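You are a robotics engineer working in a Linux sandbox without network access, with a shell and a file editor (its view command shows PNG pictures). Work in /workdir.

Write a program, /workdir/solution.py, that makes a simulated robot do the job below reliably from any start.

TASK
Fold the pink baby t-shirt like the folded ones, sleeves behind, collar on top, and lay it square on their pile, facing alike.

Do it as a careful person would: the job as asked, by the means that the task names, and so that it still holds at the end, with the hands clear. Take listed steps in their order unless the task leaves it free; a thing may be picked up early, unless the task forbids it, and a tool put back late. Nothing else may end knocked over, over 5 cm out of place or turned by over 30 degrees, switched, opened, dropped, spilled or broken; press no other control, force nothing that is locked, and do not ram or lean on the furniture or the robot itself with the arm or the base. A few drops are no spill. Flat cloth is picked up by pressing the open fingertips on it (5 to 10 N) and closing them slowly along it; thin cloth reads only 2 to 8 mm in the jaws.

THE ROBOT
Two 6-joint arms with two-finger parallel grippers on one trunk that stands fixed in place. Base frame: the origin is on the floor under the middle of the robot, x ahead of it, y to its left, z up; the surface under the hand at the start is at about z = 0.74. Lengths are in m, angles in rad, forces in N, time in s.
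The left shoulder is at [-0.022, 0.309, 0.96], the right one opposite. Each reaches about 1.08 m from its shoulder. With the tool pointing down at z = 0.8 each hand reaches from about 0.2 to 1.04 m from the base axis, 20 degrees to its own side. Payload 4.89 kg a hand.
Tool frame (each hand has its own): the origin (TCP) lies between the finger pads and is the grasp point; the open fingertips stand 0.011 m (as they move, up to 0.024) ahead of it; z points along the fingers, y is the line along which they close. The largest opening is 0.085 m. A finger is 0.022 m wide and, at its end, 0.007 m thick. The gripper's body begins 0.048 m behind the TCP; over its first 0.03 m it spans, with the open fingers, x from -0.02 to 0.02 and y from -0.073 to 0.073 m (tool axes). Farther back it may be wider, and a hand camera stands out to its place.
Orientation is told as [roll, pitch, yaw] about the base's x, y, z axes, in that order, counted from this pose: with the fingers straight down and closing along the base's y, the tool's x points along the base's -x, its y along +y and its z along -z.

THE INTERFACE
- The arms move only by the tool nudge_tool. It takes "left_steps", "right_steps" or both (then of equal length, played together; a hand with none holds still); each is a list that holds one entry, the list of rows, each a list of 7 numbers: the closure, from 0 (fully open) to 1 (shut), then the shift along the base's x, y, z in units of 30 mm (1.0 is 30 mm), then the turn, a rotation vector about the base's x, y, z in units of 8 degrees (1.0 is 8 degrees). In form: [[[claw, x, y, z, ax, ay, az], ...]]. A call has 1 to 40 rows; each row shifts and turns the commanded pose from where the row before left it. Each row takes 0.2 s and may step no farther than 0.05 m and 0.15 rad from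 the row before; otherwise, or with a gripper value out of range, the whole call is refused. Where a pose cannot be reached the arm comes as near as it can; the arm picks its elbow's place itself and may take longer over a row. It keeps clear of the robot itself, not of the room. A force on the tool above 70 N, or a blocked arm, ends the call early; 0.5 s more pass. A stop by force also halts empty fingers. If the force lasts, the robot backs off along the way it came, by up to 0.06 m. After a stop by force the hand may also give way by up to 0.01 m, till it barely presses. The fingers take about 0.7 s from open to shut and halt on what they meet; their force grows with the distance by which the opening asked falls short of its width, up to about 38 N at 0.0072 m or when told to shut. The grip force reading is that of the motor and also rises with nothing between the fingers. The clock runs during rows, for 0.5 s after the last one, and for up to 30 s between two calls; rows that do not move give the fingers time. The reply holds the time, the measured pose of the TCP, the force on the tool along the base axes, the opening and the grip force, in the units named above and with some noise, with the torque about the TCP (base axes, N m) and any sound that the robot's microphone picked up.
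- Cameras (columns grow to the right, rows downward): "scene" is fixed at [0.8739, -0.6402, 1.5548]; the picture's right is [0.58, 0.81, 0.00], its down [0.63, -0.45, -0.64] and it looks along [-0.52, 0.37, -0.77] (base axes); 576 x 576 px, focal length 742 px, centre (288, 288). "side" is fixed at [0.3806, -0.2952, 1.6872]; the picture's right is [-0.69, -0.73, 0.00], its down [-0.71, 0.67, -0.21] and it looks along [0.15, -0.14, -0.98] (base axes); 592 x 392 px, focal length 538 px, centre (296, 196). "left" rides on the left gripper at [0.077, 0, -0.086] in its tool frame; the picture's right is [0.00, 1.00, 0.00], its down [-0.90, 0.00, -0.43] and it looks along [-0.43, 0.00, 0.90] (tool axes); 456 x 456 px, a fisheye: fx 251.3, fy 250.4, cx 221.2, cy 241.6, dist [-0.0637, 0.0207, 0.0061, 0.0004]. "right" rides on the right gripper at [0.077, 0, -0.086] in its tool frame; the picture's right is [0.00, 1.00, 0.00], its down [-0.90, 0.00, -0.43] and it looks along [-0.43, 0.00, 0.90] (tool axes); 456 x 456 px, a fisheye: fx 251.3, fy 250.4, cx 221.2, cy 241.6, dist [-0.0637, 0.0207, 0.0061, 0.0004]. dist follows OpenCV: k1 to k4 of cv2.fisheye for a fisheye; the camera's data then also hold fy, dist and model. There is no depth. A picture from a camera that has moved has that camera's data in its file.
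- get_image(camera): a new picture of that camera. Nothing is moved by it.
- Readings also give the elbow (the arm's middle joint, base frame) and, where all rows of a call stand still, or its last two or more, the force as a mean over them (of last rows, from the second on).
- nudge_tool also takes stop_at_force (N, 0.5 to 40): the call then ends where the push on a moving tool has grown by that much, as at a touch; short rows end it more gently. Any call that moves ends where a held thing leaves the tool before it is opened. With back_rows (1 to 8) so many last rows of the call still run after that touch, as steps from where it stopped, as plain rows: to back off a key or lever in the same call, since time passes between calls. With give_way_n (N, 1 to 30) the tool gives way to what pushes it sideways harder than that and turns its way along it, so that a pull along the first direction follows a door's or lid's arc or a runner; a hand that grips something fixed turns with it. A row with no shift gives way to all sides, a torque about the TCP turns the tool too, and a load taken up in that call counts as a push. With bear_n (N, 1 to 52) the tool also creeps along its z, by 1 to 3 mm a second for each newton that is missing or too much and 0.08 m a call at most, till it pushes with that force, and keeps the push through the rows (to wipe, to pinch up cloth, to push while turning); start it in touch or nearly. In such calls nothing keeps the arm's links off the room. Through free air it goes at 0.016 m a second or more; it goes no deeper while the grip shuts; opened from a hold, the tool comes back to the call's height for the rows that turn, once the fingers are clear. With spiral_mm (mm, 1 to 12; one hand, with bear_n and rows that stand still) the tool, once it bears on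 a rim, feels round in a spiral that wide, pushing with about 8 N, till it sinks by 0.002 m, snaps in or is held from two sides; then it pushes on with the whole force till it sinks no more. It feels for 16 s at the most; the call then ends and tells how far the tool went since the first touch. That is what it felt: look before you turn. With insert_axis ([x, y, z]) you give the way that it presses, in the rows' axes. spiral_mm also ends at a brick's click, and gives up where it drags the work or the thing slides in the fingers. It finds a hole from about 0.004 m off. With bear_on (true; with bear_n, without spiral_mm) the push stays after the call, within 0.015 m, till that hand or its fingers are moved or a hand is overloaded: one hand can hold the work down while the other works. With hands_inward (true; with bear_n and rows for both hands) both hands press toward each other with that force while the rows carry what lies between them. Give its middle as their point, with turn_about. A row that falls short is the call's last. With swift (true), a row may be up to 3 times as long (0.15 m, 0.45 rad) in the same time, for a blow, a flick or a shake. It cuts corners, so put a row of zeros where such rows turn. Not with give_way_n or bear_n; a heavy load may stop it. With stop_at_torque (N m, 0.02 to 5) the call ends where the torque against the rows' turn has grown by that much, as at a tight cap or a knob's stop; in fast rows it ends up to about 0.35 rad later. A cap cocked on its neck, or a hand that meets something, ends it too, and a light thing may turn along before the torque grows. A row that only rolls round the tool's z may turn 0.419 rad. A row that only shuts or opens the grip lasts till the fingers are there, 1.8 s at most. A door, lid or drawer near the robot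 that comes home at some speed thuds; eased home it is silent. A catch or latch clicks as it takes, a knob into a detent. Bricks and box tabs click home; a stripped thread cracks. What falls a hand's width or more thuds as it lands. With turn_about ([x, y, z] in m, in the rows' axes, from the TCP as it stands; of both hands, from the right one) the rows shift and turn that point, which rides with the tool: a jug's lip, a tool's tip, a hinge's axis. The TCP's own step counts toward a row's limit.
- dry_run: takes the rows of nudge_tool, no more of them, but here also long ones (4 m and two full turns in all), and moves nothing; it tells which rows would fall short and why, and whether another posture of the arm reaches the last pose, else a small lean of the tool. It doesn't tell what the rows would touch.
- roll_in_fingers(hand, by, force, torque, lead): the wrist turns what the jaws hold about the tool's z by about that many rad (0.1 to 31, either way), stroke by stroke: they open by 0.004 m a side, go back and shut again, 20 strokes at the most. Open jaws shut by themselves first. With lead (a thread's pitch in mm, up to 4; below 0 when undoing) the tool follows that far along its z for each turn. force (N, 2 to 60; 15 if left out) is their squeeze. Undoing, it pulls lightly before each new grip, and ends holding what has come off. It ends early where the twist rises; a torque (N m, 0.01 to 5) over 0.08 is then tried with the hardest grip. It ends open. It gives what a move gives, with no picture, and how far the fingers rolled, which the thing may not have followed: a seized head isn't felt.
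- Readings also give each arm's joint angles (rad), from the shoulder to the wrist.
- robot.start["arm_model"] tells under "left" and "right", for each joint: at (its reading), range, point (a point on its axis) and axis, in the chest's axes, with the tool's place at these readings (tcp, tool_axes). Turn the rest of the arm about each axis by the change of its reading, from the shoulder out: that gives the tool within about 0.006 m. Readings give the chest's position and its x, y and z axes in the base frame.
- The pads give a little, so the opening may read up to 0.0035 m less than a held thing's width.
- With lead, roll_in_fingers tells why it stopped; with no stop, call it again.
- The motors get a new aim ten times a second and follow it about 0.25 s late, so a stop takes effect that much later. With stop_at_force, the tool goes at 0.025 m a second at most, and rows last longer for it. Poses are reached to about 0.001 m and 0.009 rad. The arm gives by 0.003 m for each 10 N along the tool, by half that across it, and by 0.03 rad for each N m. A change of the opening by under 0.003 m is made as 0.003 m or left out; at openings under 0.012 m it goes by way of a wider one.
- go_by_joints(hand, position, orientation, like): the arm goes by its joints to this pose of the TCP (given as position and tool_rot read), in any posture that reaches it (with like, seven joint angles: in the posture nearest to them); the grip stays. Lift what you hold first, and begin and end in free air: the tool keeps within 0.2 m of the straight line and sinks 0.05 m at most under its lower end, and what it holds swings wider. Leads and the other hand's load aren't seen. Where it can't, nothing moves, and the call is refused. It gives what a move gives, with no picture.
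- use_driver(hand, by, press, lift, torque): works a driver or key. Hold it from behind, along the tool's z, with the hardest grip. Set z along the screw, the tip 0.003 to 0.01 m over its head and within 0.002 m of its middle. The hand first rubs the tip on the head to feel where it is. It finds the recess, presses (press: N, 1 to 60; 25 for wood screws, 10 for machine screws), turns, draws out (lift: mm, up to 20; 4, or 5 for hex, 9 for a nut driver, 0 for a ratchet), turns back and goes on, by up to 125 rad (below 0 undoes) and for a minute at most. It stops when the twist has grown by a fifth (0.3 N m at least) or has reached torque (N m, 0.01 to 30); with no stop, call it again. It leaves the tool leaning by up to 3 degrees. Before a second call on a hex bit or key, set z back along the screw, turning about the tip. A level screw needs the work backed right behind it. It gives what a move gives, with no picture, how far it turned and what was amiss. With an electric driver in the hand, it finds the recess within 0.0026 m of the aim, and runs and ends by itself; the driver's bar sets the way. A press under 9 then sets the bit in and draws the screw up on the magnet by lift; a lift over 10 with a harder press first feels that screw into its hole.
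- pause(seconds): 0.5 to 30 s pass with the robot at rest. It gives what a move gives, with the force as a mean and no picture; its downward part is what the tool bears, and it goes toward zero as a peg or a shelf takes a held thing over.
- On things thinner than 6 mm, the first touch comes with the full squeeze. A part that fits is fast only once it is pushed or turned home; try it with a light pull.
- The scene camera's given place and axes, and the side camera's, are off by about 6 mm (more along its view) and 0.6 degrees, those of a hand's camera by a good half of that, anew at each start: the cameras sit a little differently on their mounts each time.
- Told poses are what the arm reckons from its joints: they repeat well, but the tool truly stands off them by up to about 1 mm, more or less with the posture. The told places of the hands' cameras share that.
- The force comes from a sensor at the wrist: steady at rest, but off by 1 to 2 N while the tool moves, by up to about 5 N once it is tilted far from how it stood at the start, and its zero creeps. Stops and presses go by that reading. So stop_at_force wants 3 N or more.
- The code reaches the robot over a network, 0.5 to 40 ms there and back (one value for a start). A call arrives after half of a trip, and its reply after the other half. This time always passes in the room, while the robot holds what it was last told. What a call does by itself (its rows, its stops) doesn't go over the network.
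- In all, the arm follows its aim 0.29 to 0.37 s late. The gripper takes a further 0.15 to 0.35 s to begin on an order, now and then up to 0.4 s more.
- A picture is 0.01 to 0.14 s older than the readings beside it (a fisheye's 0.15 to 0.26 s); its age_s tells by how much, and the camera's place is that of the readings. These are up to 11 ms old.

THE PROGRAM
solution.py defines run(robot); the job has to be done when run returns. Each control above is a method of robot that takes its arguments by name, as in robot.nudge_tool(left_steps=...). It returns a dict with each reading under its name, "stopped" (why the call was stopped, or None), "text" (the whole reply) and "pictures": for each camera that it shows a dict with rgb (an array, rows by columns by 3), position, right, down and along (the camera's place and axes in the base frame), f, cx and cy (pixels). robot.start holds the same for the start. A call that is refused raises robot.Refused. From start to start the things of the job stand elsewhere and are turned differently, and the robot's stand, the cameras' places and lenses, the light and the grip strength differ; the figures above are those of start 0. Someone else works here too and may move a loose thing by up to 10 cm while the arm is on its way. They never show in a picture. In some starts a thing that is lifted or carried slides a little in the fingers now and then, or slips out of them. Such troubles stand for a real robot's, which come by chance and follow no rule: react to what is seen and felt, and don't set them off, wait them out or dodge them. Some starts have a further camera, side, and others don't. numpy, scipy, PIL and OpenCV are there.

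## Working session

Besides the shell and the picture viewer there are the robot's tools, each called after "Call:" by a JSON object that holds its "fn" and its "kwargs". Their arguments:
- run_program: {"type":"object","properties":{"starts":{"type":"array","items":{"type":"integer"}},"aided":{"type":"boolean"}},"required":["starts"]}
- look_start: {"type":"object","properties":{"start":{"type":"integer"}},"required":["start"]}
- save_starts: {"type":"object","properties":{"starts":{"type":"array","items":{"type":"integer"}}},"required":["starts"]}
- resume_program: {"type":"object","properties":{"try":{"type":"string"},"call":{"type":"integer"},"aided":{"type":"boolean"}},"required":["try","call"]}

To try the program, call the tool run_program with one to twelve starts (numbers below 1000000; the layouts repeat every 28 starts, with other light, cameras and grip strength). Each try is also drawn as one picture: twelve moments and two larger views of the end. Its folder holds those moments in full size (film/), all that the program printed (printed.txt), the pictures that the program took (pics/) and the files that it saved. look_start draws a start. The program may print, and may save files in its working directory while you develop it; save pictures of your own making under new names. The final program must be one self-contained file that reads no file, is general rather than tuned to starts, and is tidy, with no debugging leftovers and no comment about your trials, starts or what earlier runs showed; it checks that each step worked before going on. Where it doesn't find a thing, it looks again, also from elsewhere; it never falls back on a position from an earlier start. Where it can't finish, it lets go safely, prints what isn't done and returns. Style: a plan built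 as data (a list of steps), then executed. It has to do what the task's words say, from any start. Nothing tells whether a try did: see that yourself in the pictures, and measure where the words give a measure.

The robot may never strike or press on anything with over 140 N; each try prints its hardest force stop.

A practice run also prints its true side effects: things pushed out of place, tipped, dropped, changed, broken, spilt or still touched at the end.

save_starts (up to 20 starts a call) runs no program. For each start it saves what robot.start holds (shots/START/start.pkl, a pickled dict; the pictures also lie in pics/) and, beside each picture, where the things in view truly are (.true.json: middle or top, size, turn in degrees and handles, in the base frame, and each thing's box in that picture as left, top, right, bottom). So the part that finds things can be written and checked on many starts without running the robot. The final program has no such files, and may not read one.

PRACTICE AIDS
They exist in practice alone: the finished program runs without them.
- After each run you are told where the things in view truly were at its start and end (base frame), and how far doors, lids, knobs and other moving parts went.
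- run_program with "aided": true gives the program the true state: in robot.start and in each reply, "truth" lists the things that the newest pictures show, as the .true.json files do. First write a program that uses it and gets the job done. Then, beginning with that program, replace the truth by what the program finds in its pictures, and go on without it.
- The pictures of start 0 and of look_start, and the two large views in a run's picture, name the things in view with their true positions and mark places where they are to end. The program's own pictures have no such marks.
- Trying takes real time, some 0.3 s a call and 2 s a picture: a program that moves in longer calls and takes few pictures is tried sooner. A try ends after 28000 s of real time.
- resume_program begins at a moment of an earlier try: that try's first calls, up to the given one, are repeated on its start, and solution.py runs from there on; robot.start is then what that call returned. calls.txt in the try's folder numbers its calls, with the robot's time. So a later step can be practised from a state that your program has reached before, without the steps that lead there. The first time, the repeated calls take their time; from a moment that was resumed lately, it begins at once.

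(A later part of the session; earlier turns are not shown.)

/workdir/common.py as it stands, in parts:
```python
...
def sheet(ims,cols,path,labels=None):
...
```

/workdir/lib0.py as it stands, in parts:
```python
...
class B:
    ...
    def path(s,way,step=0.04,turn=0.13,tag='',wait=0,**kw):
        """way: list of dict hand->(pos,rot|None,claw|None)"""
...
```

```bash
cd /workdir; cat src/h_job.py src/debug.py
```

```text
# ---------------------------------------------------------------------- job

CAMERA_UP, CAMERA_BACK = 0.11, 0.077      # a hand's camera, from the fingertips
MOST_STEPS = 24


class Job:
    def __init__(self, robot):
        self.hands = Hands(robot)
        self.fixed_cameras = [name for name in robot.start["pictures"] if name not in HANDS]
        self.overview = list(robot.start["pictures"].values())
        self.survey = []
        self.pile = None
        self.room = None
        self.slid = np.zeros(2)      # how far the pile has been slid from its place
        self.held = []
        self.doubted = np.full(2, np.inf)

    def travel(self, left, right, rest=0):
        """Take the empty hands to these poses by a way on which they touch nothing."""
        start = self.hands.poses()
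        goal = Way(left, right, FAST, rest)
        high = [leant_out(h, pose_of(p, max(p[2], 0.95), p[3], p[4:])) for h, p in zip(HANDS, (left, right))]
        for ways in ([], [Way(*high)], [Way(start[0], PARK["right"]), Way(left, PARK["right"])],
                     [Way(PARK["left"], start[1]), Way(PARK["left"], right)],
                     [Way(PARK["left"], start[1]), Way(PARK["left"], PARK["right"]), Way(*high)],
                     [Way(start[0], PARK["right"]), Way(PARK["left"], PARK["right"]), Way(*high)]):
            if is_safe(rows_between(start, ways + [goal])[2:], self.pile):
                return self.hands.follow(ways + [goal])
        raise Trouble("the arms have no free way")

    def send(self, hand, pose, claw, rest=0):
        """Take one hand to a pose and park the other."""
        self.hands.claw = {h: claw if h == hand else OPEN for h in HANDS}
        self.travel(*(pose if h == hand else PARK[h] for h in HANDS), rest=rest)

    def look(self, place, floor, aside=0.0):
        """A picture of a place from above, taken by the nearer hand."""
        hand = min(HANDS, key=lambda h: norm(place - BASE[h][:2]))
        ahead = radial(hand, place)
        height = TABLE_Z + (0.45 if floor == TABLE_Z else 0.42) - CAMERA_UP
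        for back in np.arange(0.0, 0.4, 0.01):
            pose = pose_of(place + (CAMERA_BACK - 0.03 - back) * ahead + aside * left_of(ahead), height, heading(ahead))
            if posture(hand, pose).spare > 0.015:
                break
        self.send(hand, pose, OPEN, rest=2)
        return self.hands.picture(hand)

    def feel(self, place, z):
        """The height of a surface that is seen at about z, found by a light touch."""
        hand = min(HANDS, key=lambda h: norm(place - BASE[h][:2]))
        self.send(hand, leant_out(hand, pose_of(place, z + 0.03, heading(radial(hand, place)))), SHUT)
        top = self.hands.touch(hand)
        self.let_go()
        DEBUG and log('TOP', z, top)
        return top

    def search(self, what, test, see, place):
        """Look at a place; if the thing is not there, look for it with all cameras and from elsewhere."""
        for lookout in (None, (0.65, -0.25), (0.65, 0.25), (0.85, 0.0), None):
            for _ in range(3):
                if place is None:
                    break
                found, centre = see(place)
                if found and norm(centre - place) < 0.06:
                    return found
                place = centre
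            pictures = [self.look(np.array(lookout), TABLE_Z)] if lookout else []
            place = rough_place(pictures + [self.hands.picture(name) for name in self.fixed_cameras], test)
        raise Trouble(f"{what} is not to be seen")

    def see_shirt(self, place):
        floor = self.floor_at(place)
        picture = self.look(place, floor)
        sight = read_shirt(picture, place, floor, self.pile, self.held)
        if sight is None:
            return None, None
        if self.room is None:
            self.room = free_room(self.survey + [picture], self.pile)
        return sight if self.floor_at(sight.shirt.centre) == floor else None, sight.shirt.centre

    def floor_at(self, place):
        return self.pile.top if self.pile.distance(place) == 0 else TABLE_Z

    def see_pile(self, place):
        def top_shape():
            view = TopView(picture, Grid(place, 0.25, CELL), top - 0.008)
            return largest_patch(green_cells(view), view.grid, 0.012)

        top = self.pile.top if self.pile else TABLE_Z + 0.06
        picture = self.look(place, top)
        shape = top_shape()
        if shape and self.pile is None and norm(shape.centre - place) < 0.06:
            self.survey = [picture, self.look(shape.centre, top, aside=-0.12)]
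            top = self.feel(shape.centre, top_height(self.survey, shape.centre))
            shape = top_shape()
        if shape is None:
            return None, None
        fit = shape.fits(PACKET)[0]
        DEBUG and log('PILE', np.round(fit.frame.at(0.087), 4), round(np.degrees(fit.frame.angle), 1), top, fit.misfit)
        return Pile(fit.frame, top) if fit.misfit < 0.012 else None, shape.centre

    def find_pile(self, place):
        self.pile = self.search("the pile", plainly_green, self.see_pile, place)

    def find_shirt(self, place):
        return self.search("the shirt", plainly_pink, self.see_shirt, place)

    def check_unmoved(self, sight, poses):
        """Make sure that the hands, hovering over their pinches, still see the cloth where it was."""
        if norm(sight.shirt.centre - self.doubted) < 0.005:
            return
        for hand, pose in zip(HANDS, poses):
            view = TopView(self.hands.picture(hand), Grid(pose, 0.12, 0.002), pose[2] - HOVER + 0.006)
            places = view.grid.all_places()
            depth = sight.shirt.distance(places)
            near = (norm(places - pose[:2]) < 0.045) & (view.bright > 60) & (np.abs(depth) > 0.006)
            DEBUG and log('   hover', hand, round((pink_cells(view) != (depth < 0))[near].mean(), 3))
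            if near.any() and (pink_cells(view) != (depth < 0))[near].mean() > 0.15:
                self.doubted = sight.shirt.centre
                raise Trouble("the shirt has been moved")

    def perform(self, step, poses, sight):
        """Pinch, lift, carry, lay and let go."""
        hands = self.hands
        first_lay = len(poses) - 1 - len(step.lay)
        route = drawn_in(poses, width_of(poses[1])) if step.taut else poses
        hands.claw = dict.fromkeys(HANDS, READY)
        self.travel(*route[0], rest=1)
        self.check_unmoved(sight, route[0])
        hands.follow([Way(*route[1], GENTLE)])
        try:
            hands.pinch()
            hands.check_hold()
            hands.follow([Way(*p, CARRY) for p in route[2:first_lay]] + [Way(*route[first_lay], CARRY, 3)])
            DEBUG and debug_fault(self, step)
            hands.check_hold()
            if step.taut:
                route = drawn_in(poses, hands.stretch(poses[first_lay]))
                hands.check_hold()
            hands.follow([Way(*p, GENTLE) for p in route[first_lay + 1:-1]])
        except Slip as slip:
            DEBUG and log('SLIP', slip)
            self.put_down(step, route)
        self.held = hands.poses()[:, :2]
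        self.let_go()

    def put_down(self, step, route):
        """After a slip, lay down what the hands still hold: back where it lay, or on along the route."""
        hands = self.hands
        for _ in range(4):
            lines = np.linspace(route[1:-2, :, :3], route[2:-1, :, :3], 20)
            passed = 1 + norm(lines - hands.poses()[:, :3]).sum(-1).min(0).argmin()
            onward = len(hands.holding()) == 2 or passed >= (3 if step.needs else len(route) - 4)
            rest = route[passed + 1:-1] if onward else route[passed:0:-1]
            try:
                return hands.follow([Way(*p, GENTLE) for p in rest]) if hands.holding() else None
            except Slip:
                continue

    def let_go(self):
        """Open the fingers and lift the hands clear."""
        hands = self.hands
        if SHUT in hands.claw.values():
            hands.grip(RELEASE)
        poses = hands.poses()
        poses[:, 2] = np.maximum(poses[:, 2], np.minimum(poses[:, 2] + HOVER, TABLE_Z + 0.15))
        hands.follow([Way(*(leant_out(h, p) for h, p in zip(HANDS, poses)), CARRY)])

    def slide(self, shift, lean):
        """Slide the pile along the one of its axes that is nearest to that shift."""
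        direction = max(axis_shifts(self.pile, 1.0), key=lambda axis: axis @ shift)
        shift = direction * (direction @ shift)
        poses = slide_route(self.pile, shift, lean, self.room)
        if poses is None:
            raise Trouble("the arms have no way to slide the pile")
        self.hands.claw = dict.fromkeys(HANDS, OPEN)
        self.travel(*poses[0])
        self.hands.follow([Way(*pair, step) for pair, step in zip(poses[1:], (GENTLE, 0.01, GENTLE, GENTLE))])
        self.pile = self.pile.shifted(shift)
        self.slid += shift

    def fetch_pile(self, shirt):
        """Look at the pile anew, and slide it within the reach of both hands if it stands too far."""
        self.find_pile(self.pile.centre)
        berth = find_berth(self.pile, self.room)
        if berth is not self.pile and berth.distance(shirt.rim).min() > 0:
            self.slide(berth.centre - self.pile.centre, 0.0)
            self.find_pile(berth.centre)
            self.slid += self.pile.centre - berth.centre

    def return_pile(self):
        if norm(self.slid) > 0.025:
            self.slide(-self.slid, LADEN_LEAN)

    def advance(self, sight, tried):
        """Do the furthest step that applies and has not just been tried twice; give where the shirt then lies."""
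        for step in PLAN[::-1] + REMEDIES:
            holds = step.find(step, sight)
            if not holds or (tried[-2:] == [step.name] * 2 and step is not REMEDIES[-1]):
                continue
            if not step.needs:
                self.fetch_pile(sight.shirt)
            poses = choose_route(step, holds, self.room, self.pile, find_berth(self.pile, self.room))
            if poses is None:
                continue
            tried.append(step.name)
            try:
                self.perform(step, poses, sight)
            except Trouble as trouble:
                DEBUG and log('TROUBLE', trouble)
                self.let_go()
                return sight.shirt.centre
            if not step.needs:
                return self.pile.centre
            return (0.6 * poses[-2, :, :2] + 0.4 * poses[-1 - len(step.lay), :, :2]).mean(0)
        raise Trouble("the shirt lies so that the hands cannot take it up")

    def work(self):
        self.find_pile(rough_place(self.overview, plainly_green))
        sight = self.find_shirt(rough_place(self.overview, plainly_pink))
        tried = []
        while faults_of(sight):
            if len(tried) == MOST_STEPS:
                raise Trouble("the shirt " + " and ".join(faults_of(sight)))
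            sight = self.find_shirt(self.advance(sight, tried))
        if norm(self.slid) > 0.025:
            self.return_pile()
            faults = faults_of(self.find_shirt(self.pile.centre))
            if faults:
                raise Trouble("with the pile back in its place, the shirt " + " and ".join(faults))

    def park(self):
        self.send("left", PARK["left"], OPEN)
        DEBUG and self.hands.picture('scene')


def run(robot):
    job = Job(robot)
    for part in (job.work, job.let_go, job.return_pile, job.park):
        try:
            part()
        except Trouble as trouble:
            print(f"Not done: {trouble}.")


import time as _time, builtins as _b
DEBUG = True
_T0 = _time.time()
def log(*a):
    with open('log.txt', 'a') as f: _b.print(*a, file=f)
def debug_call(hands, rows):
    L = hands.reading
    n = len(next(iter(rows.values())))
    log(f"   call {n} rows t={L['time_s']} wall={_time.time()-_T0:.0f}", *[f"| {h[0]} {np.round(hands.pose(h),3).tolist()} F={L[h+'_contact_force']} o={L[h+'_opening']}" for h in HANDS], L['stopped'] or '')
    if L['stopped'] or 'short' in L['text']: log('   TEXT', [l for l in L['text'].split('\n') if 'short' in l or 'stop' in l])
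def debug_route(step, cost, poses):
    log(f"ROUTE {step.name}: cost {cost:.2f} pinch {poses[1,:,:2].round(3).tolist()} end {poses[-2,:,:2].round(3).tolist()}",
        'lean pinch', np.round(np.degrees(norm(poses[1,:,4:]))), 'max', np.round(np.degrees(norm(poses[:,:,4:]).max(0))), 'end', np.round(np.degrees(norm(poses[-2,:,4:]))),
        'gap %.3f' % arm_gap(poses[:,0], poses[:,1]).min())
def debug_fault(job, step):
    pass
_N=[0]
def debug_sight(view, shirt, white):
    from PIL import Image
    im=np.clip(view.rgb,0,255).astype('u1')
    for q in shirt.rim: im[tuple(np.round((q-shirt.grid.origin)/shirt.grid.cell).astype(int))]=(0,0,0)
    _N[0]+=1
    Image.fromarray(im[::-1,::-1]).save(f'sight{_N[0]:02d}.png')
    log('SIGHT',_N[0],'centre',np.round(shirt.centre,3),'area %.4f white %.5f'%(shirt.area,white.sum()*shirt.grid.cell**2),
        *['%s %.1f (%.3f %.3f %.0f)'%(k,1000*f.misfit,*f.frame.origin,np.degrees(f.frame.angle)) for k,sh in dict(hem=HEM,flat=FLAT,half=HALVED).items() for f in shirt.fits(sh)[:1] if f.misfit<0.03])
```

View /workdir/tmp/a.png

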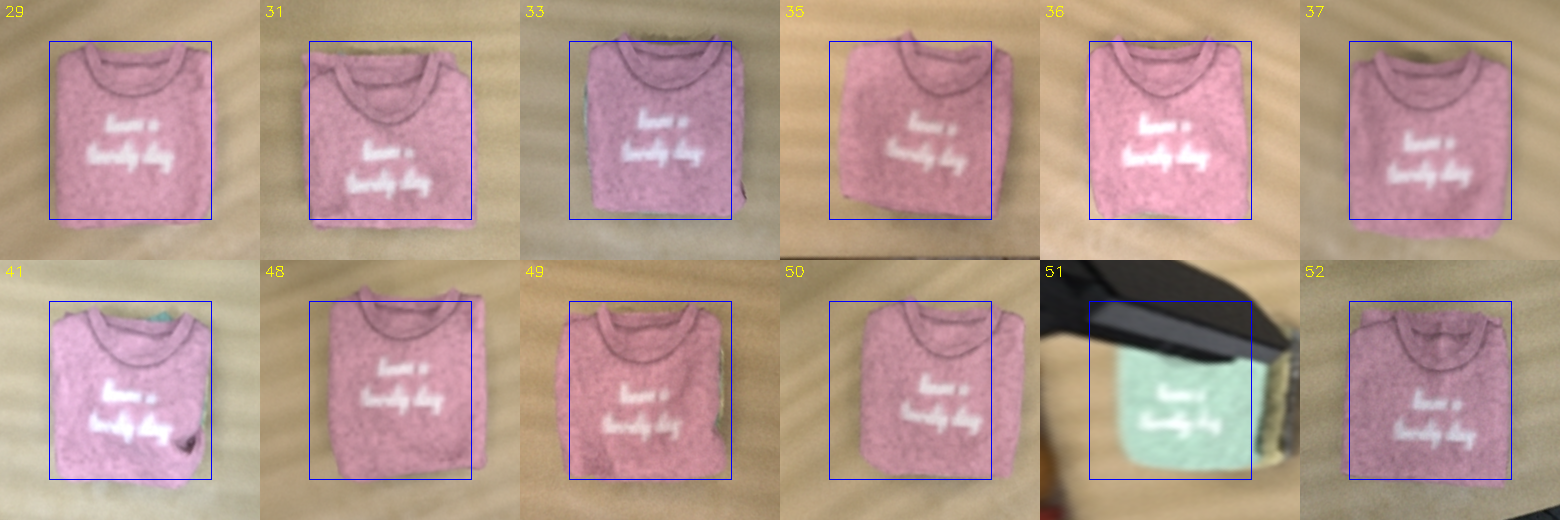

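```bash
cd /workdir; cat ends.py sc.py sg.py; for s in 29 31 33 35 36 37 41 48 49 50 52; do echo == $s; grep -E "ROUTE|PILE|PACKET|SLIP|TROUBLE|TEXT|TOP" runs/038_start$s/log.txt; done
```

```text
import sys,glob,re,os
from common import *
from base import *
ds=[d for run in eval('['+sys.argv[1]+']') for d in sorted(glob.glob(f'runs/{run:03d}_start*'),key=lambda d:int(d.split('start')[1]))]
ims=[];lab=[];sc=[]
for d in ds:
    s=int(d.split('start')[1])
    T=[t for t in truth(s%28) if 'folded' in t['name']]
    t=max(T,key=lambda t:t['centre'][2]) if T else (dict(centre=[.914,.274,.79],yaw=-135) if s%28==7 else dict(centre=[.838,.004,.79],yaw=-95))
    F=Frame(np.array(t['centre'][:2]),np.radians(t['yaw']+90))
    p=loadpic(sorted(glob.glob(d+'/pics/*_left.png')+glob.glob(d+'/pics/*_right.png'))[-1])
    ss,nn=np.meshgrid(np.arange(.13,-.13,-.001),np.arange(.13,-.13,-.001),indexing='ij')
    P=F.at(ss,nn);uv=project(p,np.dstack([P,np.full(ss.shape,.81)]))
    im=cv2.remap(p['rgb'],uv,None,cv2.INTER_CUBIC)
    cv2.rectangle(im,(130-81,130-89),(130+81,130+89),(0,0,255),1)
    v=TopView(p,Grid(F.origin,.25,.001),.81);S=largest_patch(pink_cells(v),v.grid,.01)
    if S:
        m=S.distance(P)<0
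        if m.any():
            w=lambda a:(lambda x:(int(1000*x.min()),int(1000*x.max())) if len(x) else None)(nn[(abs(ss-a)<.0006)&m])
            print(s,'s',int(1000*ss[m].min()),int(1000*ss[m].max()),'n',int(1000*nn[m].min()),int(1000*nn[m].max()),'n@-.07',w(-.07),'@0',w(0),'@.04',w(.04))
    ims.append(im);lab.append(s)
sheet(ims,6,'tmp/a.png',lab)
import sys,glob,subprocess,re
from common import *
runs=sys.argv[1];k=int(sys.argv[2]);H=100;S=int(sys.argv[3]) if len(sys.argv)>3 else 260
ims=[]
for r in eval('['+runs+']'):
  subprocess.run(['python','ends.py',str(r)]);E=np.array(Image.open('tmp/a.png'))
  for j,d in enumerate(sorted(glob.glob(f'runs/{r:03d}_start*'),key=lambda d:int(d.split('start')[1]))):
    s=int(d.split('start')[1]);T=[t for t in truth(s%28) if 'folded' in t['name']];c=T[0]['centre'][:2] if T else [.914,.274]
    print(r,s,' '.join(x for x in re.findall(r'o=([0-9.]+)',open(d+'/log.txt').read()) if float(x)<.02)[-70:])
    for f in sorted(glob.glob(d+'/pics/*scene.png'))[-k:]:
        p=loadpic(f);u=np.clip(proj(p,[*c,.87])[0].astype(int),H,576-H)
        ims.append(cv2.resize(np.clip(p['rgb'][u[1]-H:u[1]+H,u[0]-H:u[0]+H]*1.2,0,255).astype('u1'),(S,S),interpolation=cv2.INTER_CUBIC))
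    ims.append(cv2.resize(E[j//6*260:j//6*260+260,j%6*260:j%6*260+260],(S,S)))
sheet(ims,k+1,'tmp/a.png')
import sys,glob
from common import *
ims=[]
sz=int(sys.argv[2]) if len(sys.argv)>2 else 360
for d in [d for r in eval('['+sys.argv[1]+']') for d in sorted(glob.glob(f'runs/{r:03d}_start*'))]:
    ims+=[cv2.resize(np.array(Image.open(f))[80:-80,80:-80],(sz,sz),interpolation=cv2.INTER_AREA) for f in sorted(glob.glob(d+'/sight*.png'))][1:]
sheet(ims,min(len(ims),1500//sz),'tmp/a.png')
== 29
TOP 0.796 0.800700059999959
PILE [0.7462 0.0236] -32.4 0.800700059999959 0.0025065944631351158
ROUTE spread it by the cuffs: cost 0.54 pinch [[0.702, -0.218], [0.872, -0.313]] end [[0.723, -0.108], [0.911, -0.434]] lean pinch [ 5. 11.] max [24. 11.] end [ 0. 11.] gap 0.052
ROUTE lay it flat by the hem: cost 0.38 pinch [[0.581, -0.289], [0.698, -0.476]] end [[0.575, -0.308], [0.685, -0.498]] lean pinch [0. 0.] max [38. 28.] end [0. 0.] gap 0.055
ROUTE fold the lower half behind: cost 0.76 pinch [[0.703, -0.238], [0.811, -0.418]] end [[0.574, -0.176], [0.574, -0.386]] lean pinch [7. 0.] max [14.  0.] end [0. 0.] gap 0.064
PILE [0.7464 0.0232] -32.4 0.800700059999959 0.002476572497165762
ROUTE fold the sleeves behind, onto the pile: cost 0.58 pinch [[0.58, -0.35], [0.701, -0.353]] end [[0.663, 0.005], [0.765, -0.06]] lean pinch [19. 11.] max [19. 17.] end [19. 11.] gap 0.029
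PACKET [0.184 0.161] [[0.008, 0.001], [0.001, -0.0]] fill 0.920 green 0.0000 [0.072 0.004]
== 31
TOP 0.802 0.800300095999872
PILE [0.768  0.0329] -3.7 0.800300095999872 0.0033996746293851175
ROUTE spread it by the cuffs: cost 0.36 pinch [[0.532, -0.309], [0.707, -0.388]] end [[0.574, -0.037], [0.84, -0.302]] lean pinch [ 0. 11.] max [14. 11.] end [ 0. 11.] gap 0.021
ROUTE lay it flat by the hem: cost 0.24 pinch [[0.489, -0.249], [0.656, -0.389]] end [[0.475, -0.269], [0.584, -0.457]] lean pinch [0. 0.] max [19.  9.] end [0. 0.] gap 0.029
ROUTE fold the lower half behind: cost 1.10 pinch [[0.611, -0.194], [0.715, -0.376]] end [[0.474, 0.044], [0.474, -0.166]] lean pinch [0. 0.] max [0. 0.] end [0. 0.] gap 0.064
PILE [0.7674 0.0319] -3.8 0.800300095999872 0.0033854650785797276
ROUTE fold the sleeves behind, onto the pile: cost 0.99 pinch [[0.491, 0.023], [0.612, 0.028]] end [[0.711, 0.096], [0.831, 0.088]] lean pinch [29.  0.] max [29. 28.] end [29.  6.] gap 0.021
PACKET [0.176 0.173] [[0.01, 0.008], [-0.009, 0.005]] fill 0.945 green 0.0000 [0.045 0.001]
== 33
TOP 0.794 0.8003003479987589
PILE [ 0.6556 -0.028 ] 2.7 0.8003003479987589 0.002344021038268693
ROUTE spread it by the cuffs: cost 0.33 pinch [[0.524, -0.233], [0.697, -0.323]] end [[0.603, -0.168], [0.791, -0.494]] lean pinch [ 0. 11.] max [ 5. 11.] end [ 0. 11.] gap 0.035
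ROUTE lay it flat by the hem: cost 0.29 pinch [[0.461, -0.346], [0.584, -0.53]] end [[0.424, -0.302], [0.481, -0.516]] lean pinch [0. 0.] max [28.  0.] end [0. 0.] gap 0.031
ROUTE fold the lower half behind: cost 0.63 pinch [[0.572, -0.274], [0.624, -0.477]] end [[0.439, -0.216], [0.544, -0.398]] lean pinch [0. 0.] max [5. 0.] end [0. 0.] gap 0.062
PILE [ 0.6557 -0.0282] 2.9 0.8003003479987589 0.002423775836476125
ROUTE fold the sleeves behind, onto the pile: cost 0.55 pinch [[0.567, -0.179], [0.461, -0.237]] end [[0.713, 0.035], [0.592, 0.029]] lean pinch [11. 19.] max [24. 19.] end [11. 19.] gap 0.039
PACKET [0.181 0.155] [[-0.001, 0.005], [0.007, -0.01]] fill 0.918 green 0.0000 [ 0.074 -0.002]
== 35
TOP 0.794 0.8001000599999589
PILE [0.9119 0.2734] -44.9 0.8001000599999589 0.002723494692269014
ROUTE spread it by the cuffs: cost 0.19 pinch [[0.775, 0.068], [0.811, -0.121]] end [[0.663, 0.152], [0.851, -0.174]] lean pinch [0. 0.] max [0. 5.] end [0. 0.] gap 0.069
ROUTE lay it flat by the hem: cost 0.17 pinch [[0.525, -0.033], [0.652, -0.215]] end [[0.514, -0.027], [0.625, -0.219]] lean pinch [0. 0.] max [ 5. 28.] end [0. 0.] gap 0.073
ROUTE fold the lower half behind: cost 0.75 pinch [[0.645, 0.043], [0.75, -0.139]] end [[0.814, -0.009], [0.632, -0.114]] lean pinch [0. 0.] max [38.  0.] end [0. 0.] gap 0.062
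PILE [0.9133 0.2735] -45.0 0.8001000599999589 0.002643689645687118
PILE [0.7922 0.1654] -50.7 0.8001000599999589 0.002579550356429536
ROUTE fold the sleeves behind, onto the pile: cost 0.42 pinch [[0.669, -0.108], [0.731, -0.212]] end [[0.707, 0.175], [0.784, 0.081]] lean pinch [11. 11.] max [11. 43.] end [11. 11.] gap 0.039
PACKET [0.18  0.168] [[0.003, 0.002], [0.002, 0.007]] fill 0.905 green 0.0000 [0.064 0.   ]
PACKET [0.177 0.17 ] [[0.002, 0.019], [0.0, -0.01]] fill 0.906 green 0.0000 [ 0.064 -0.018]
== 36
TOP 0.798 0.8005000479999839
PILE [0.7473 0.0414] 23.7 0.8005000479999839 0.0026141286622732877
ROUTE spread it by the cuffs: cost 0.24 pinch [[0.598, -0.157], [0.766, -0.253]] end [[0.623, -0.048], [0.811, -0.374]] lean pinch [ 0. 11.] max [ 0. 11.] end [ 0. 11.] gap 0.047
ROUTE lay it flat by the hem: cost 0.15 pinch [[0.486, -0.227], [0.603, -0.413]] end [[0.475, -0.268], [0.585, -0.458]] lean pinch [0. 0.] max [19.  9.] end [0. 0.] gap 0.056
ROUTE fold the lower half behind: cost 0.44 pinch [[0.599, -0.198], [0.71, -0.377]] end [[0.479, -0.096], [0.584, -0.278]] lean pinch [0. 0.] max [0. 0.] end [0. 0.] gap 0.064
PILE [0.7476 0.0422] 23.5 0.8005000479999839 0.002429371654521674
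ROUTE fold the sleeves behind, onto the pile: cost 0.37 pinch [[0.604, -0.056], [0.499, -0.117]] end [[0.779, 0.121], [0.668, 0.073]] lean pinch [11. 11.] max [16. 11.] end [11. 11.] gap 0.031
PACKET [0.186 0.16 ] [[0.005, -0.001], [0.005, 0.002]] fill 0.891 green 0.0000 [0.069 0.005]
== 37
TOP 0.802 0.800200095999872
PILE [0.7298 0.2387] 23.3 0.800200095999872 0.0030510435365868034
ROUTE spread it by the cuffs: cost 0.12 pinch [[0.564, 0.005], [0.7, -0.132]] end [[0.653, 0.087], [0.75, -0.276]] lean pinch [0. 0.] max [0. 0.] end [0. 0.] gap 0.069
ROUTE lay it flat by the hem: cost 0.12 pinch [[0.464, -0.053], [0.537, -0.263]] end [[0.464, -0.062], [0.521, -0.276]] lean pinch [0. 0.] max [9. 9.] end [0. 0.] gap 0.076
ROUTE fold the lower half behind: cost 0.56 pinch [[0.614, -0.033], [0.665, -0.237]] end [[0.474, 0.026], [0.528, -0.177]] lean pinch [0. 0.] max [0. 0.] end [0. 0.] gap 0.064
PILE [0.7301 0.2387] 23.2 0.800200095999872 0.0032917399018188007
ROUTE fold the sleeves behind, onto the pile: cost 0.51 pinch [[0.604, 0.03], [0.487, -0.001]] end [[0.762, 0.317], [0.65, 0.27]] lean pinch [11. 19.] max [11. 23.] end [11. 19.] gap 0.052
PACKET [0.186 0.163] [[0.012, 0.001], [-0.001, 0.003]] fill 0.907 green 0.0000 [0.061 0.   ]
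== 41
TOP 0.802 0.800000095999872
PILE [ 0.6263 -0.0419] 3.0 0.800000095999872 0.003134874619106995
ROUTE shake it out by two corners: cost 4.43 pinch [[0.631, -0.328], [0.824, -0.376]] end [[0.521, -0.204], [0.618, -0.567]] lean pinch [11.  0.] max [33. 19.] end [11.  0.] gap 0.024
ROUTE lay it flat by the hem: cost 1.63 pinch [[0.76, -0.231], [0.792, -0.459]] end [[0.798, -0.2], [0.857, -0.422]] lean pinch [18.  0.] max [19.  0.] end [14.  0.] gap 0.063
ROUTE lay it flat by the hem: cost 0.97 pinch [[0.803, -0.199], [0.865, -0.422]] end [[0.514, -0.39], [0.677, -0.553]] lean pinch [20.  0.] max [20. 14.] end [6. 0.] gap 0.046
ROUTE fold the lower half behind: cost 0.60 pinch [[0.614, -0.299], [0.766, -0.444]] end [[0.551, -0.281], [0.699, -0.429]] lean pinch [2. 0.] max [14.  0.] end [0. 0.] gap 0.027
PILE [ 0.6268 -0.0409] 3.1 0.800000095999872 0.003173238392570056
ROUTE fold the sleeves behind, onto the pile: cost 0.44 pinch [[0.663, -0.208], [0.577, -0.293]] end [[0.683, 0.022], [0.563, 0.016]] lean pinch [11. 11.] max [39. 11.] end [11. 11.] gap 0.024
PACKET [0.179 0.158] [[0.008, 0.001], [-0.005, -0.003]] fill 0.867 green 0.0001 [ 0.062 -0.001]
== 48
TOP 0.79 0.8003002999993749
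PILE [0.8495 0.213 ] -20.6 0.8003002999993749 0.002916629179551819
ROUTE spread it by the cuffs: cost 0.53 pinch [[0.709, -0.039], [0.882, -0.138]] end [[0.86, 0.069], [0.86, -0.307]] lean pinch [0. 0.] max [ 0. 14.] end [0. 0.] gap 0.038
ROUTE lay it flat by the hem: cost 0.33 pinch [[0.633, -0.024], [0.65, -0.251]] end [[0.613, -0.084], [0.727, -0.282]] lean pinch [0. 0.] max [24. 42.] end [0. 0.] gap 0.082
ROUTE fold the lower half behind: cost 1.73 pinch [[0.742, -0.014], [0.851, -0.193]] end [[0.894, -0.104], [0.684, -0.104]] lean pinch [ 0. 11.] max [61. 11.] end [20. 11.] gap 0.028
PILE [0.849  0.2125] -20.6 0.8003002999993749 0.003151881767436862
PILE [0.7883 0.0683] -24.6 0.8003002999993749 0.003422661665652413
ROUTE fold the sleeves behind, onto the pile: cost 0.50 pinch [[0.714, -0.12], [0.713, -0.241]] end [[0.708, 0.039], [0.818, -0.011]] lean pinch [11. 11.] max [31. 29.] end [11. 11.] gap 0.021
PACKET [0.193 0.157] [[0.013, -0.002], [0.005, -0.001]] fill 0.899 green 0.0000 [0.078 0.007]
PACKET [0.196 0.163] [[0.016, 0.018], [0.005, -0.015]] fill 0.856 green 0.0000 [ 0.077 -0.01 ]
== 49
TOP 0.796 0.800800059999959
PILE [ 0.759  -0.0351] 5.8 0.800800059999959 0.002473051866516471
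ROUTE spread it by the cuffs: cost 1.17 pinch [[0.677, -0.318], [0.843, -0.419]] end [[0.634, -0.157], [0.9, -0.422]] lean pinch [29.  0.] max [33.  0.] end [0. 0.] gap 0.034
ROUTE lay it flat by the hem: cost 0.52 pinch [[0.547, -0.372], [0.721, -0.511]] end [[0.516, -0.373], [0.674, -0.53]] lean pinch [9. 0.] max [19. 14.] end [3. 0.] gap 0.030
ROUTE fold the lower half behind: cost 0.82 pinch [[0.626, -0.271], [0.775, -0.419]] end [[0.554, -0.214], [0.608, -0.417]] lean pinch [0. 0.] max [9. 0.] end [0. 0.] gap 0.033
PILE [ 0.7584 -0.0345] 5.6 0.800800059999959 0.0023234010571613908
ROUTE fold the sleeves behind, onto the pile: cost 0.65 pinch [[0.689, -0.208], [0.572, -0.24]] end [[0.812, 0.031], [0.692, 0.019]] lean pinch [ 2. 19.] max [43. 19.] end [11. 19.] gap 0.021
PACKET [0.176 0.168] [[0.004, -0.001], [-0.003, 0.009]] fill 0.894 green 0.0000 [0.062 0.007]
== 50
TOP 0.794 0.8000000479999839
PILE [0.8681 0.3098] -34.7 0.8000000479999839 0.0027017709829378874
ROUTE spread it by the cuffs: cost 0.22 pinch [[0.686, 0.002], [0.856, -0.092]] end [[0.78, 0.189], [0.78, -0.187]] lean pinch [0. 0.] max [ 0. 14.] end [0. 0.] gap 0.042
ROUTE lay it flat by the hem: cost 0.17 pinch [[0.564, 0.095], [0.581, -0.128]] end [[0.564, 0.1], [0.564, -0.124]] lean pinch [0. 0.] max [24. 19.] end [0. 0.] gap 0.078
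ROUTE fold the lower half behind: cost 0.71 pinch [[0.719, 0.094], [0.717, -0.116]] end [[0.794, -0.009], [0.612, -0.114]] lean pinch [0. 0.] max [33.  0.] end [0. 0.] gap 0.059
PILE [0.8678 0.3094] -34.5 0.8000000479999839 0.0027323313085362315
PILE [0.7708 0.1824] -39.5 0.8000000479999839 0.0025060857894131914
ROUTE fold the sleeves behind, onto the pile: cost 0.44 pinch [[0.643, -0.105], [0.702, -0.21]] end [[0.686, 0.175], [0.779, 0.098]] lean pinch [11. 11.] max [11. 41.] end [11. 11.] gap 0.037
PACKET [0.18  0.161] [[0.002, 0.003], [0.003, -0.002]] fill 0.910 green 0.0000 [ 0.068 -0.002]
PACKET [0.176 0.162] [[0.004, 0.025], [-0.003, -0.024]] fill 0.917 green 0.0000 [ 0.066 -0.027]
== 52
TOP 0.792 0.800400155999687
PILE [0.4846 0.1687] -15.0 0.800400155999687 0.0029469730428318144
ROUTE spread it by the cuffs: cost 0.11 pinch [[0.512, -0.042], [0.646, -0.185]] end [[0.633, 0.047], [0.73, -0.316]] lean pinch [0. 0.] max [0. 0.] end [0. 0.] gap 0.072
ROUTE lay it flat by the hem: cost 0.11 pinch [[0.446, -0.1], [0.527, -0.307]] end [[0.424, -0.062], [0.481, -0.276]] lean pinch [0. 0.] max [5. 0.] end [0. 0.] gap 0.076
ROUTE fold the lower half behind: cost 0.44 pinch [[0.574, -0.032], [0.626, -0.235]] end [[0.623, 0.081], [0.518, -0.101]] lean pinch [0. 0.] max [0. 0.] end [0. 0.] gap 0.064
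PILE [0.4849 0.1679] -15.2 0.800400155999687 0.0027763719911745284
ROUTE fold the sleeves behind, onto the pile: cost 0.31 pinch [[0.545, -0.077], [0.649, -0.139]] end [[0.41, 0.126], [0.527, 0.094]] lean pinch [11. 11.] max [11. 11.] end [11. 11.] gap 0.040
PACKET [0.178 0.168] [[0.008, -0.003], [-0.005, 0.01]] fill 0.905 green 0.0000 [ 0.056 -0.003]
```

```bash
cd /workdir; for s in 29 31 33 35 36 37 41 48 49 50 52; do echo == $s; grep -E "SIGHT" runs/038_start$s/log.txt; done; cat > tmp/sg2.py <<'E'
import sys,glob
sys.path.insert(0,'/workdir')
from common import *
sz=int(sys.argv[1]);ims=[];lab=[]
for a in sys.argv[2:]:
    for f in sorted(glob.glob(a)):
        ims.append(cv2.resize(np.array(Image.open(f))[60:-60,60:-60],(sz,sz),interpolation=cv2.INTER_AREA));lab.append(f.split('start')[1].replace('/sight',':')[:-4])
sheet(ims,min(len(ims),1560//sz),'tmp/a.png',lab)
E
python tmp/sg2.py 310 'runs/038_start31/sight*' 'runs/038_start52/sight*' 'runs/038_start48/sight0[1-5]*' 'runs/038_start41/sight0[1-5]*'; cat common.py
```

```text
== 29
SIGHT 1 centre [ 0.788 -0.252] area 0.0269 white 0.00000
SIGHT 2 centre [ 0.731 -0.327] area 0.0635 white 0.00000 hem 4.3 (0.628 -0.390 32)
SIGHT 3 centre [ 0.752 -0.33 ] area 0.0877 white 0.00263 hem 6.8 (0.610 -0.416 31) flat 7.2 (0.609 -0.417 31)
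SIGHT 4 centre [ 0.641 -0.279] area 0.0479 white 0.00135 hem 19.4 (0.557 -0.280 -2) half 6.2 (0.559 -0.286 -2)
SIGHT 5 centre [0.742 0.026] area 0.0272 white 0.00178
== 31
SIGHT 1 centre [ 0.619 -0.335] area 0.0261 white 0.00000
SIGHT 2 centre [ 0.641 -0.233] area 0.0648 white 0.00000 hem 6.9 (0.563 -0.329 50)
SIGHT 3 centre [ 0.659 -0.287] area 0.0878 white 0.00200 hem 6.1 (0.518 -0.368 30) flat 10.5 (0.514 -0.370 30)
SIGHT 4 centre [ 0.551 -0.05 ] area 0.0490 white 0.00190 hem 24.7 (0.639 -0.047 -179) half 4.1 (0.472 -0.058 2)
SIGHT 5 centre [0.757 0.032] area 0.0289 white 0.00170 half 25.7 (0.756 0.114 -91)
== 33
SIGHT 1 centre [ 0.611 -0.264] area 0.0269 white 0.00000
SIGHT 2 centre [ 0.612 -0.38 ] area 0.0631 white 0.00000 hem 4.4 (0.512 -0.445 34)
SIGHT 3 centre [ 0.595 -0.375] area 0.0912 white 0.00161 hem 4.7 (0.431 -0.418 15) flat 4.7 (0.431 -0.418 14)
SIGHT 4 centre [ 0.546 -0.27 ] area 0.0493 white 0.00164 hem 22.4 (0.476 -0.317 29) half 5.6 (0.479 -0.317 29)
SIGHT 5 centre [ 0.659 -0.036] area 0.0258 white 0.00159
== 35
SIGHT 1 centre [ 0.807 -0.017] area 0.0272 white 0.00000
SIGHT 2 centre [ 0.677 -0.058] area 0.0652 white 0.00000 hem 4.3 (0.577 -0.131 36)
SIGHT 3 centre [ 0.692 -0.05 ] area 0.0842 white 0.00140 hem 6.7 (0.555 -0.132 31) flat 12.2 (0.549 -0.134 30)
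SIGHT 4 centre [ 0.764 -0.121] area 0.0478 white 0.00147 hem 24.0 (0.723 -0.050 -60) half 5.1 (0.713 -0.057 -59)
SIGHT 5 centre [0.792 0.17 ] area 0.0274 white 0.00109
SIGHT 6 centre [0.903 0.261] area 0.0273 white 0.00099
== 36
SIGHT 1 centre [ 0.683 -0.191] area 0.0265 white 0.00000
SIGHT 2 centre [ 0.635 -0.263] area 0.0634 white 0.00000 hem 5.1 (0.533 -0.328 33)
SIGHT 3 centre [ 0.65  -0.289] area 0.0879 white 0.00218 hem 4.4 (0.510 -0.377 32) flat 6.5 (0.508 -0.378 32)
SIGHT 4 centre [ 0.588 -0.152] area 0.0485 white 0.00134 hem 21.5 (0.516 -0.195 30) half 6.6 (0.522 -0.201 30)
SIGHT 5 centre [0.747 0.043] area 0.0265 white 0.00168
== 37
SIGHT 1 centre [ 0.637 -0.05 ] area 0.0265 white 0.00000
SIGHT 2 centre [ 0.606 -0.122] area 0.0653 white 0.00000 hem 4.5 (0.489 -0.162 19)
SIGHT 3 centre [ 0.635 -0.134] area 0.0884 white 0.00141 hem 4.7 (0.474 -0.177 16) flat 6.9 (0.472 -0.177 14)
SIGHT 4 centre [ 0.563 -0.053] area 0.0480 white 0.00148 hem 19.1 (0.484 -0.082 16) half 4.5 (0.484 -0.075 15)
SIGHT 5 centre [0.723 0.236] area 0.0276 white 0.00154
== 41
SIGHT 1 centre [ 0.725 -0.34 ] area 0.0276 white 0.00000
SIGHT 2 centre [ 0.669 -0.358] area 0.0658 white 0.00000 hem 2.6 (0.790 -0.343 -172)
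SIGHT 3 centre [ 0.682 -0.35 ] area 0.0946 white 0.00000 hem 3.1 (0.848 -0.306 -165) flat 8.2 (0.845 -0.306 -165)
SIGHT 4 centre [ 0.684 -0.368] area 0.0951 white 0.00210 hem 2.6 (0.570 -0.497 47) flat 4.2 (0.572 -0.496 47)
SIGHT 5 centre [ 0.679 -0.314] area 0.0508 white 0.00197 hem 23.2 (0.780 -0.315 -156) half 5.5 (0.618 -0.366 45)
SIGHT 6 centre [ 0.62  -0.041] area 0.0245 white 0.00201
== 48
SIGHT 1 centre [ 0.798 -0.073] area 0.0282 white 0.00000 half 29.7 (0.870 -0.050 -160)
SIGHT 2 centre [ 0.763 -0.123] area 0.0737 white 0.00011 hem 2.2 (0.628 -0.139 5)
SIGHT 3 centre [ 0.793 -0.101] area 0.0942 white 0.00143 hem 2.1 (0.647 -0.194 32) flat 7.6 (0.649 -0.193 31)
SIGHT 4 centre [ 0.793 -0.181] area 0.0514 white 0.00142 hem 18.2 (0.857 -0.257 110) half 12.3 (0.778 -0.098 -90)
SIGHT 5 centre [0.786 0.071] area 0.0272 white 0.00131 half 28.7 (0.817 0.146 -112)
SIGHT 6 centre [0.843 0.199] area 0.0274 white 0.00137 half 28.6 (0.816 0.121 70)
== 49
SIGHT 1 centre [ 0.761 -0.355] area 0.0269 white 0.00000
SIGHT 2 centre [ 0.702 -0.356] area 0.0656 white 0.00000 hem 3.9 (0.626 -0.452 52)
SIGHT 3 centre [ 0.701 -0.346] area 0.0953 white 0.00113 hem 3.0 (0.580 -0.466 46) flat 3.7 (0.579 -0.467 45)
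SIGHT 4 centre [ 0.648 -0.298] area 0.0492 white 0.00115 hem 24.6 (0.724 -0.258 -159) half 5.2 (0.572 -0.323 15)
SIGHT 5 centre [ 0.753 -0.03 ] area 0.0264 white 0.00094
== 50
SIGHT 1 centre [ 0.774 -0.03 ] area 0.0274 white 0.00000
SIGHT 2 centre [ 0.68  -0.005] area 0.0638 white 0.00002 hem 3.7 (0.559 -0.018 5)
SIGHT 3 centre [ 0.715 -0.01 ] area 0.0918 white 0.00115 hem 4.0 (0.545 -0.009 0) flat 4.8 (0.546 -0.010 -0)
SIGHT 4 centre [ 0.74  -0.119] area 0.0488 white 0.00119 hem 23.6 (0.694 -0.049 -60) half 3.4 (0.697 -0.049 -60)
SIGHT 5 centre [0.769 0.181] area 0.0264 white 0.00132
SIGHT 6 centre [0.853 0.289] area 0.0260 white 0.00140
== 52
SIGHT 1 centre [ 0.585 -0.099] area 0.0273 white 0.00000
SIGHT 2 centre [ 0.59  -0.159] area 0.0668 white 0.00000 hem 3.7 (0.475 -0.208 22)
SIGHT 3 centre [ 0.597 -0.133] area 0.0917 white 0.00132 hem 4.9 (0.433 -0.176 15) flat 4.7 (0.434 -0.176 15)
SIGHT 4 centre [ 0.634 -0.043] area 0.0484 white 0.00148 hem 23.9 (0.707 -0.085 151) half 3.5 (0.561 -0.008 -31)
SIGHT 5 centre [0.48  0.173] area 0.0270 white 0.00162
import pickle,json,numpy as np,cv2
from PIL import Image
def load(s): return pickle.load(open(f'/workdir/shots/{s}/start.pkl','rb'))
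def truth(s):
    d=load(s);th={}
    for c in d['pictures']:
        for t in json.load(open(f'/workdir/shots/{s}/pics/000_{c}.true.json'))['things']:
            th[(t['name'],tuple(t['centre']))]=t
    return list(th.values())
def proj(p,P):
    P=np.asarray(P,float)-np.array(p['position'])
    x=P@np.array(p['right']);y=P@np.array(p['down']);z=P@np.array(p['along'])
    if p.get('model')=='fisheye':
        r=np.hypot(x,y)+1e-12;th=np.arctan2(r,z);k=p['dist']
        td=th*(1+k[0]*th**2+k[1]*th**4+k[2]*th**6+k[3]*th**8)
        return np.stack([p['cx']+p['f']*td*x/r,p['cy']+p['fy']*td*y/r],-1),th<1.2
    return np.stack([p['cx']+p['f']*x/z,p['cy']+p.get('fy',p['f'])*y/z],-1),z>0
def ortho(p,x0,x1,y0,y1,z,res):
    xs=np.arange(x1,x0,-res);ys=np.arange(y1,y0,-res)
    X,Y=np.meshgrid(xs,ys,indexing='ij')
    uv,ok=proj(p,np.stack([X,Y,np.full_like(X,z)],-1))
    uv[~ok]=-10
    return cv2.remap(np.ascontiguousarray(p['rgb']),uv[...,0].astype('f4'),uv[...,1].astype('f4'),cv2.INTER_CUBIC)
def sheet(ims,cols,path,labels=None):
    h=max(i.shape[0] for i in ims);w=max(i.shape[1] for i in ims)
    rows=(len(ims)+cols-1)//cols
    S=np.zeros((rows*h,cols*w,3),'u1')
    for k,i in enumerate(ims):
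        i=np.ascontiguousarray(i).copy()
        if i.ndim==2:i=np.dstack([i]*3)
        if labels: cv2.putText(i,str(labels[k]),(4,16),0,0.5,(255,255,0),1)
        S[k//cols*h:k//cols*h+i.shape[0],k%cols*w:k%cols*w+i.shape[1]]=i
    Image.fromarray(S).save(path)
def loadpic(path):
    p=json.load(open(path[:-4]+'.json'));p['rgb']=np.array(Image.open(path).convert('RGB'));return p
def grid(o,x1,y1,res,step=0.05):
    o=o.copy()
    for x in np.arange(np.floor(x1/step)*step,x1-o.shape[0]*res,-step):
        v=int((x1-x)/res);cv2.line(o,(0,v),(6,v),(255,0,0));cv2.putText(o,f'{x:.2f}',(8,v+4),0,.35,(255,0,0),1)
    for y in np.arange(np.floor(y1/step)*step,y1-o.shape[1]*res,-step):
        u=int((y1-y)/res);cv2.line(o,(u,o.shape[0]-6),(u,o.shape[0]),(255,0,0));cv2.putText(o,f'{y:.2f}',(u-14,o.shape[0]-9),0,.35,(255,0,0),1)
    return o
def og(p,c,half,z=0.744,res=0.001):
    if isinstance(p,str): p=loadpic(p)
    return grid(ortho(p,c[0]-half,c[0]+half,c[1]-half,c[1]+half,z,res),c[0]+half,c[1]+half,res)
```

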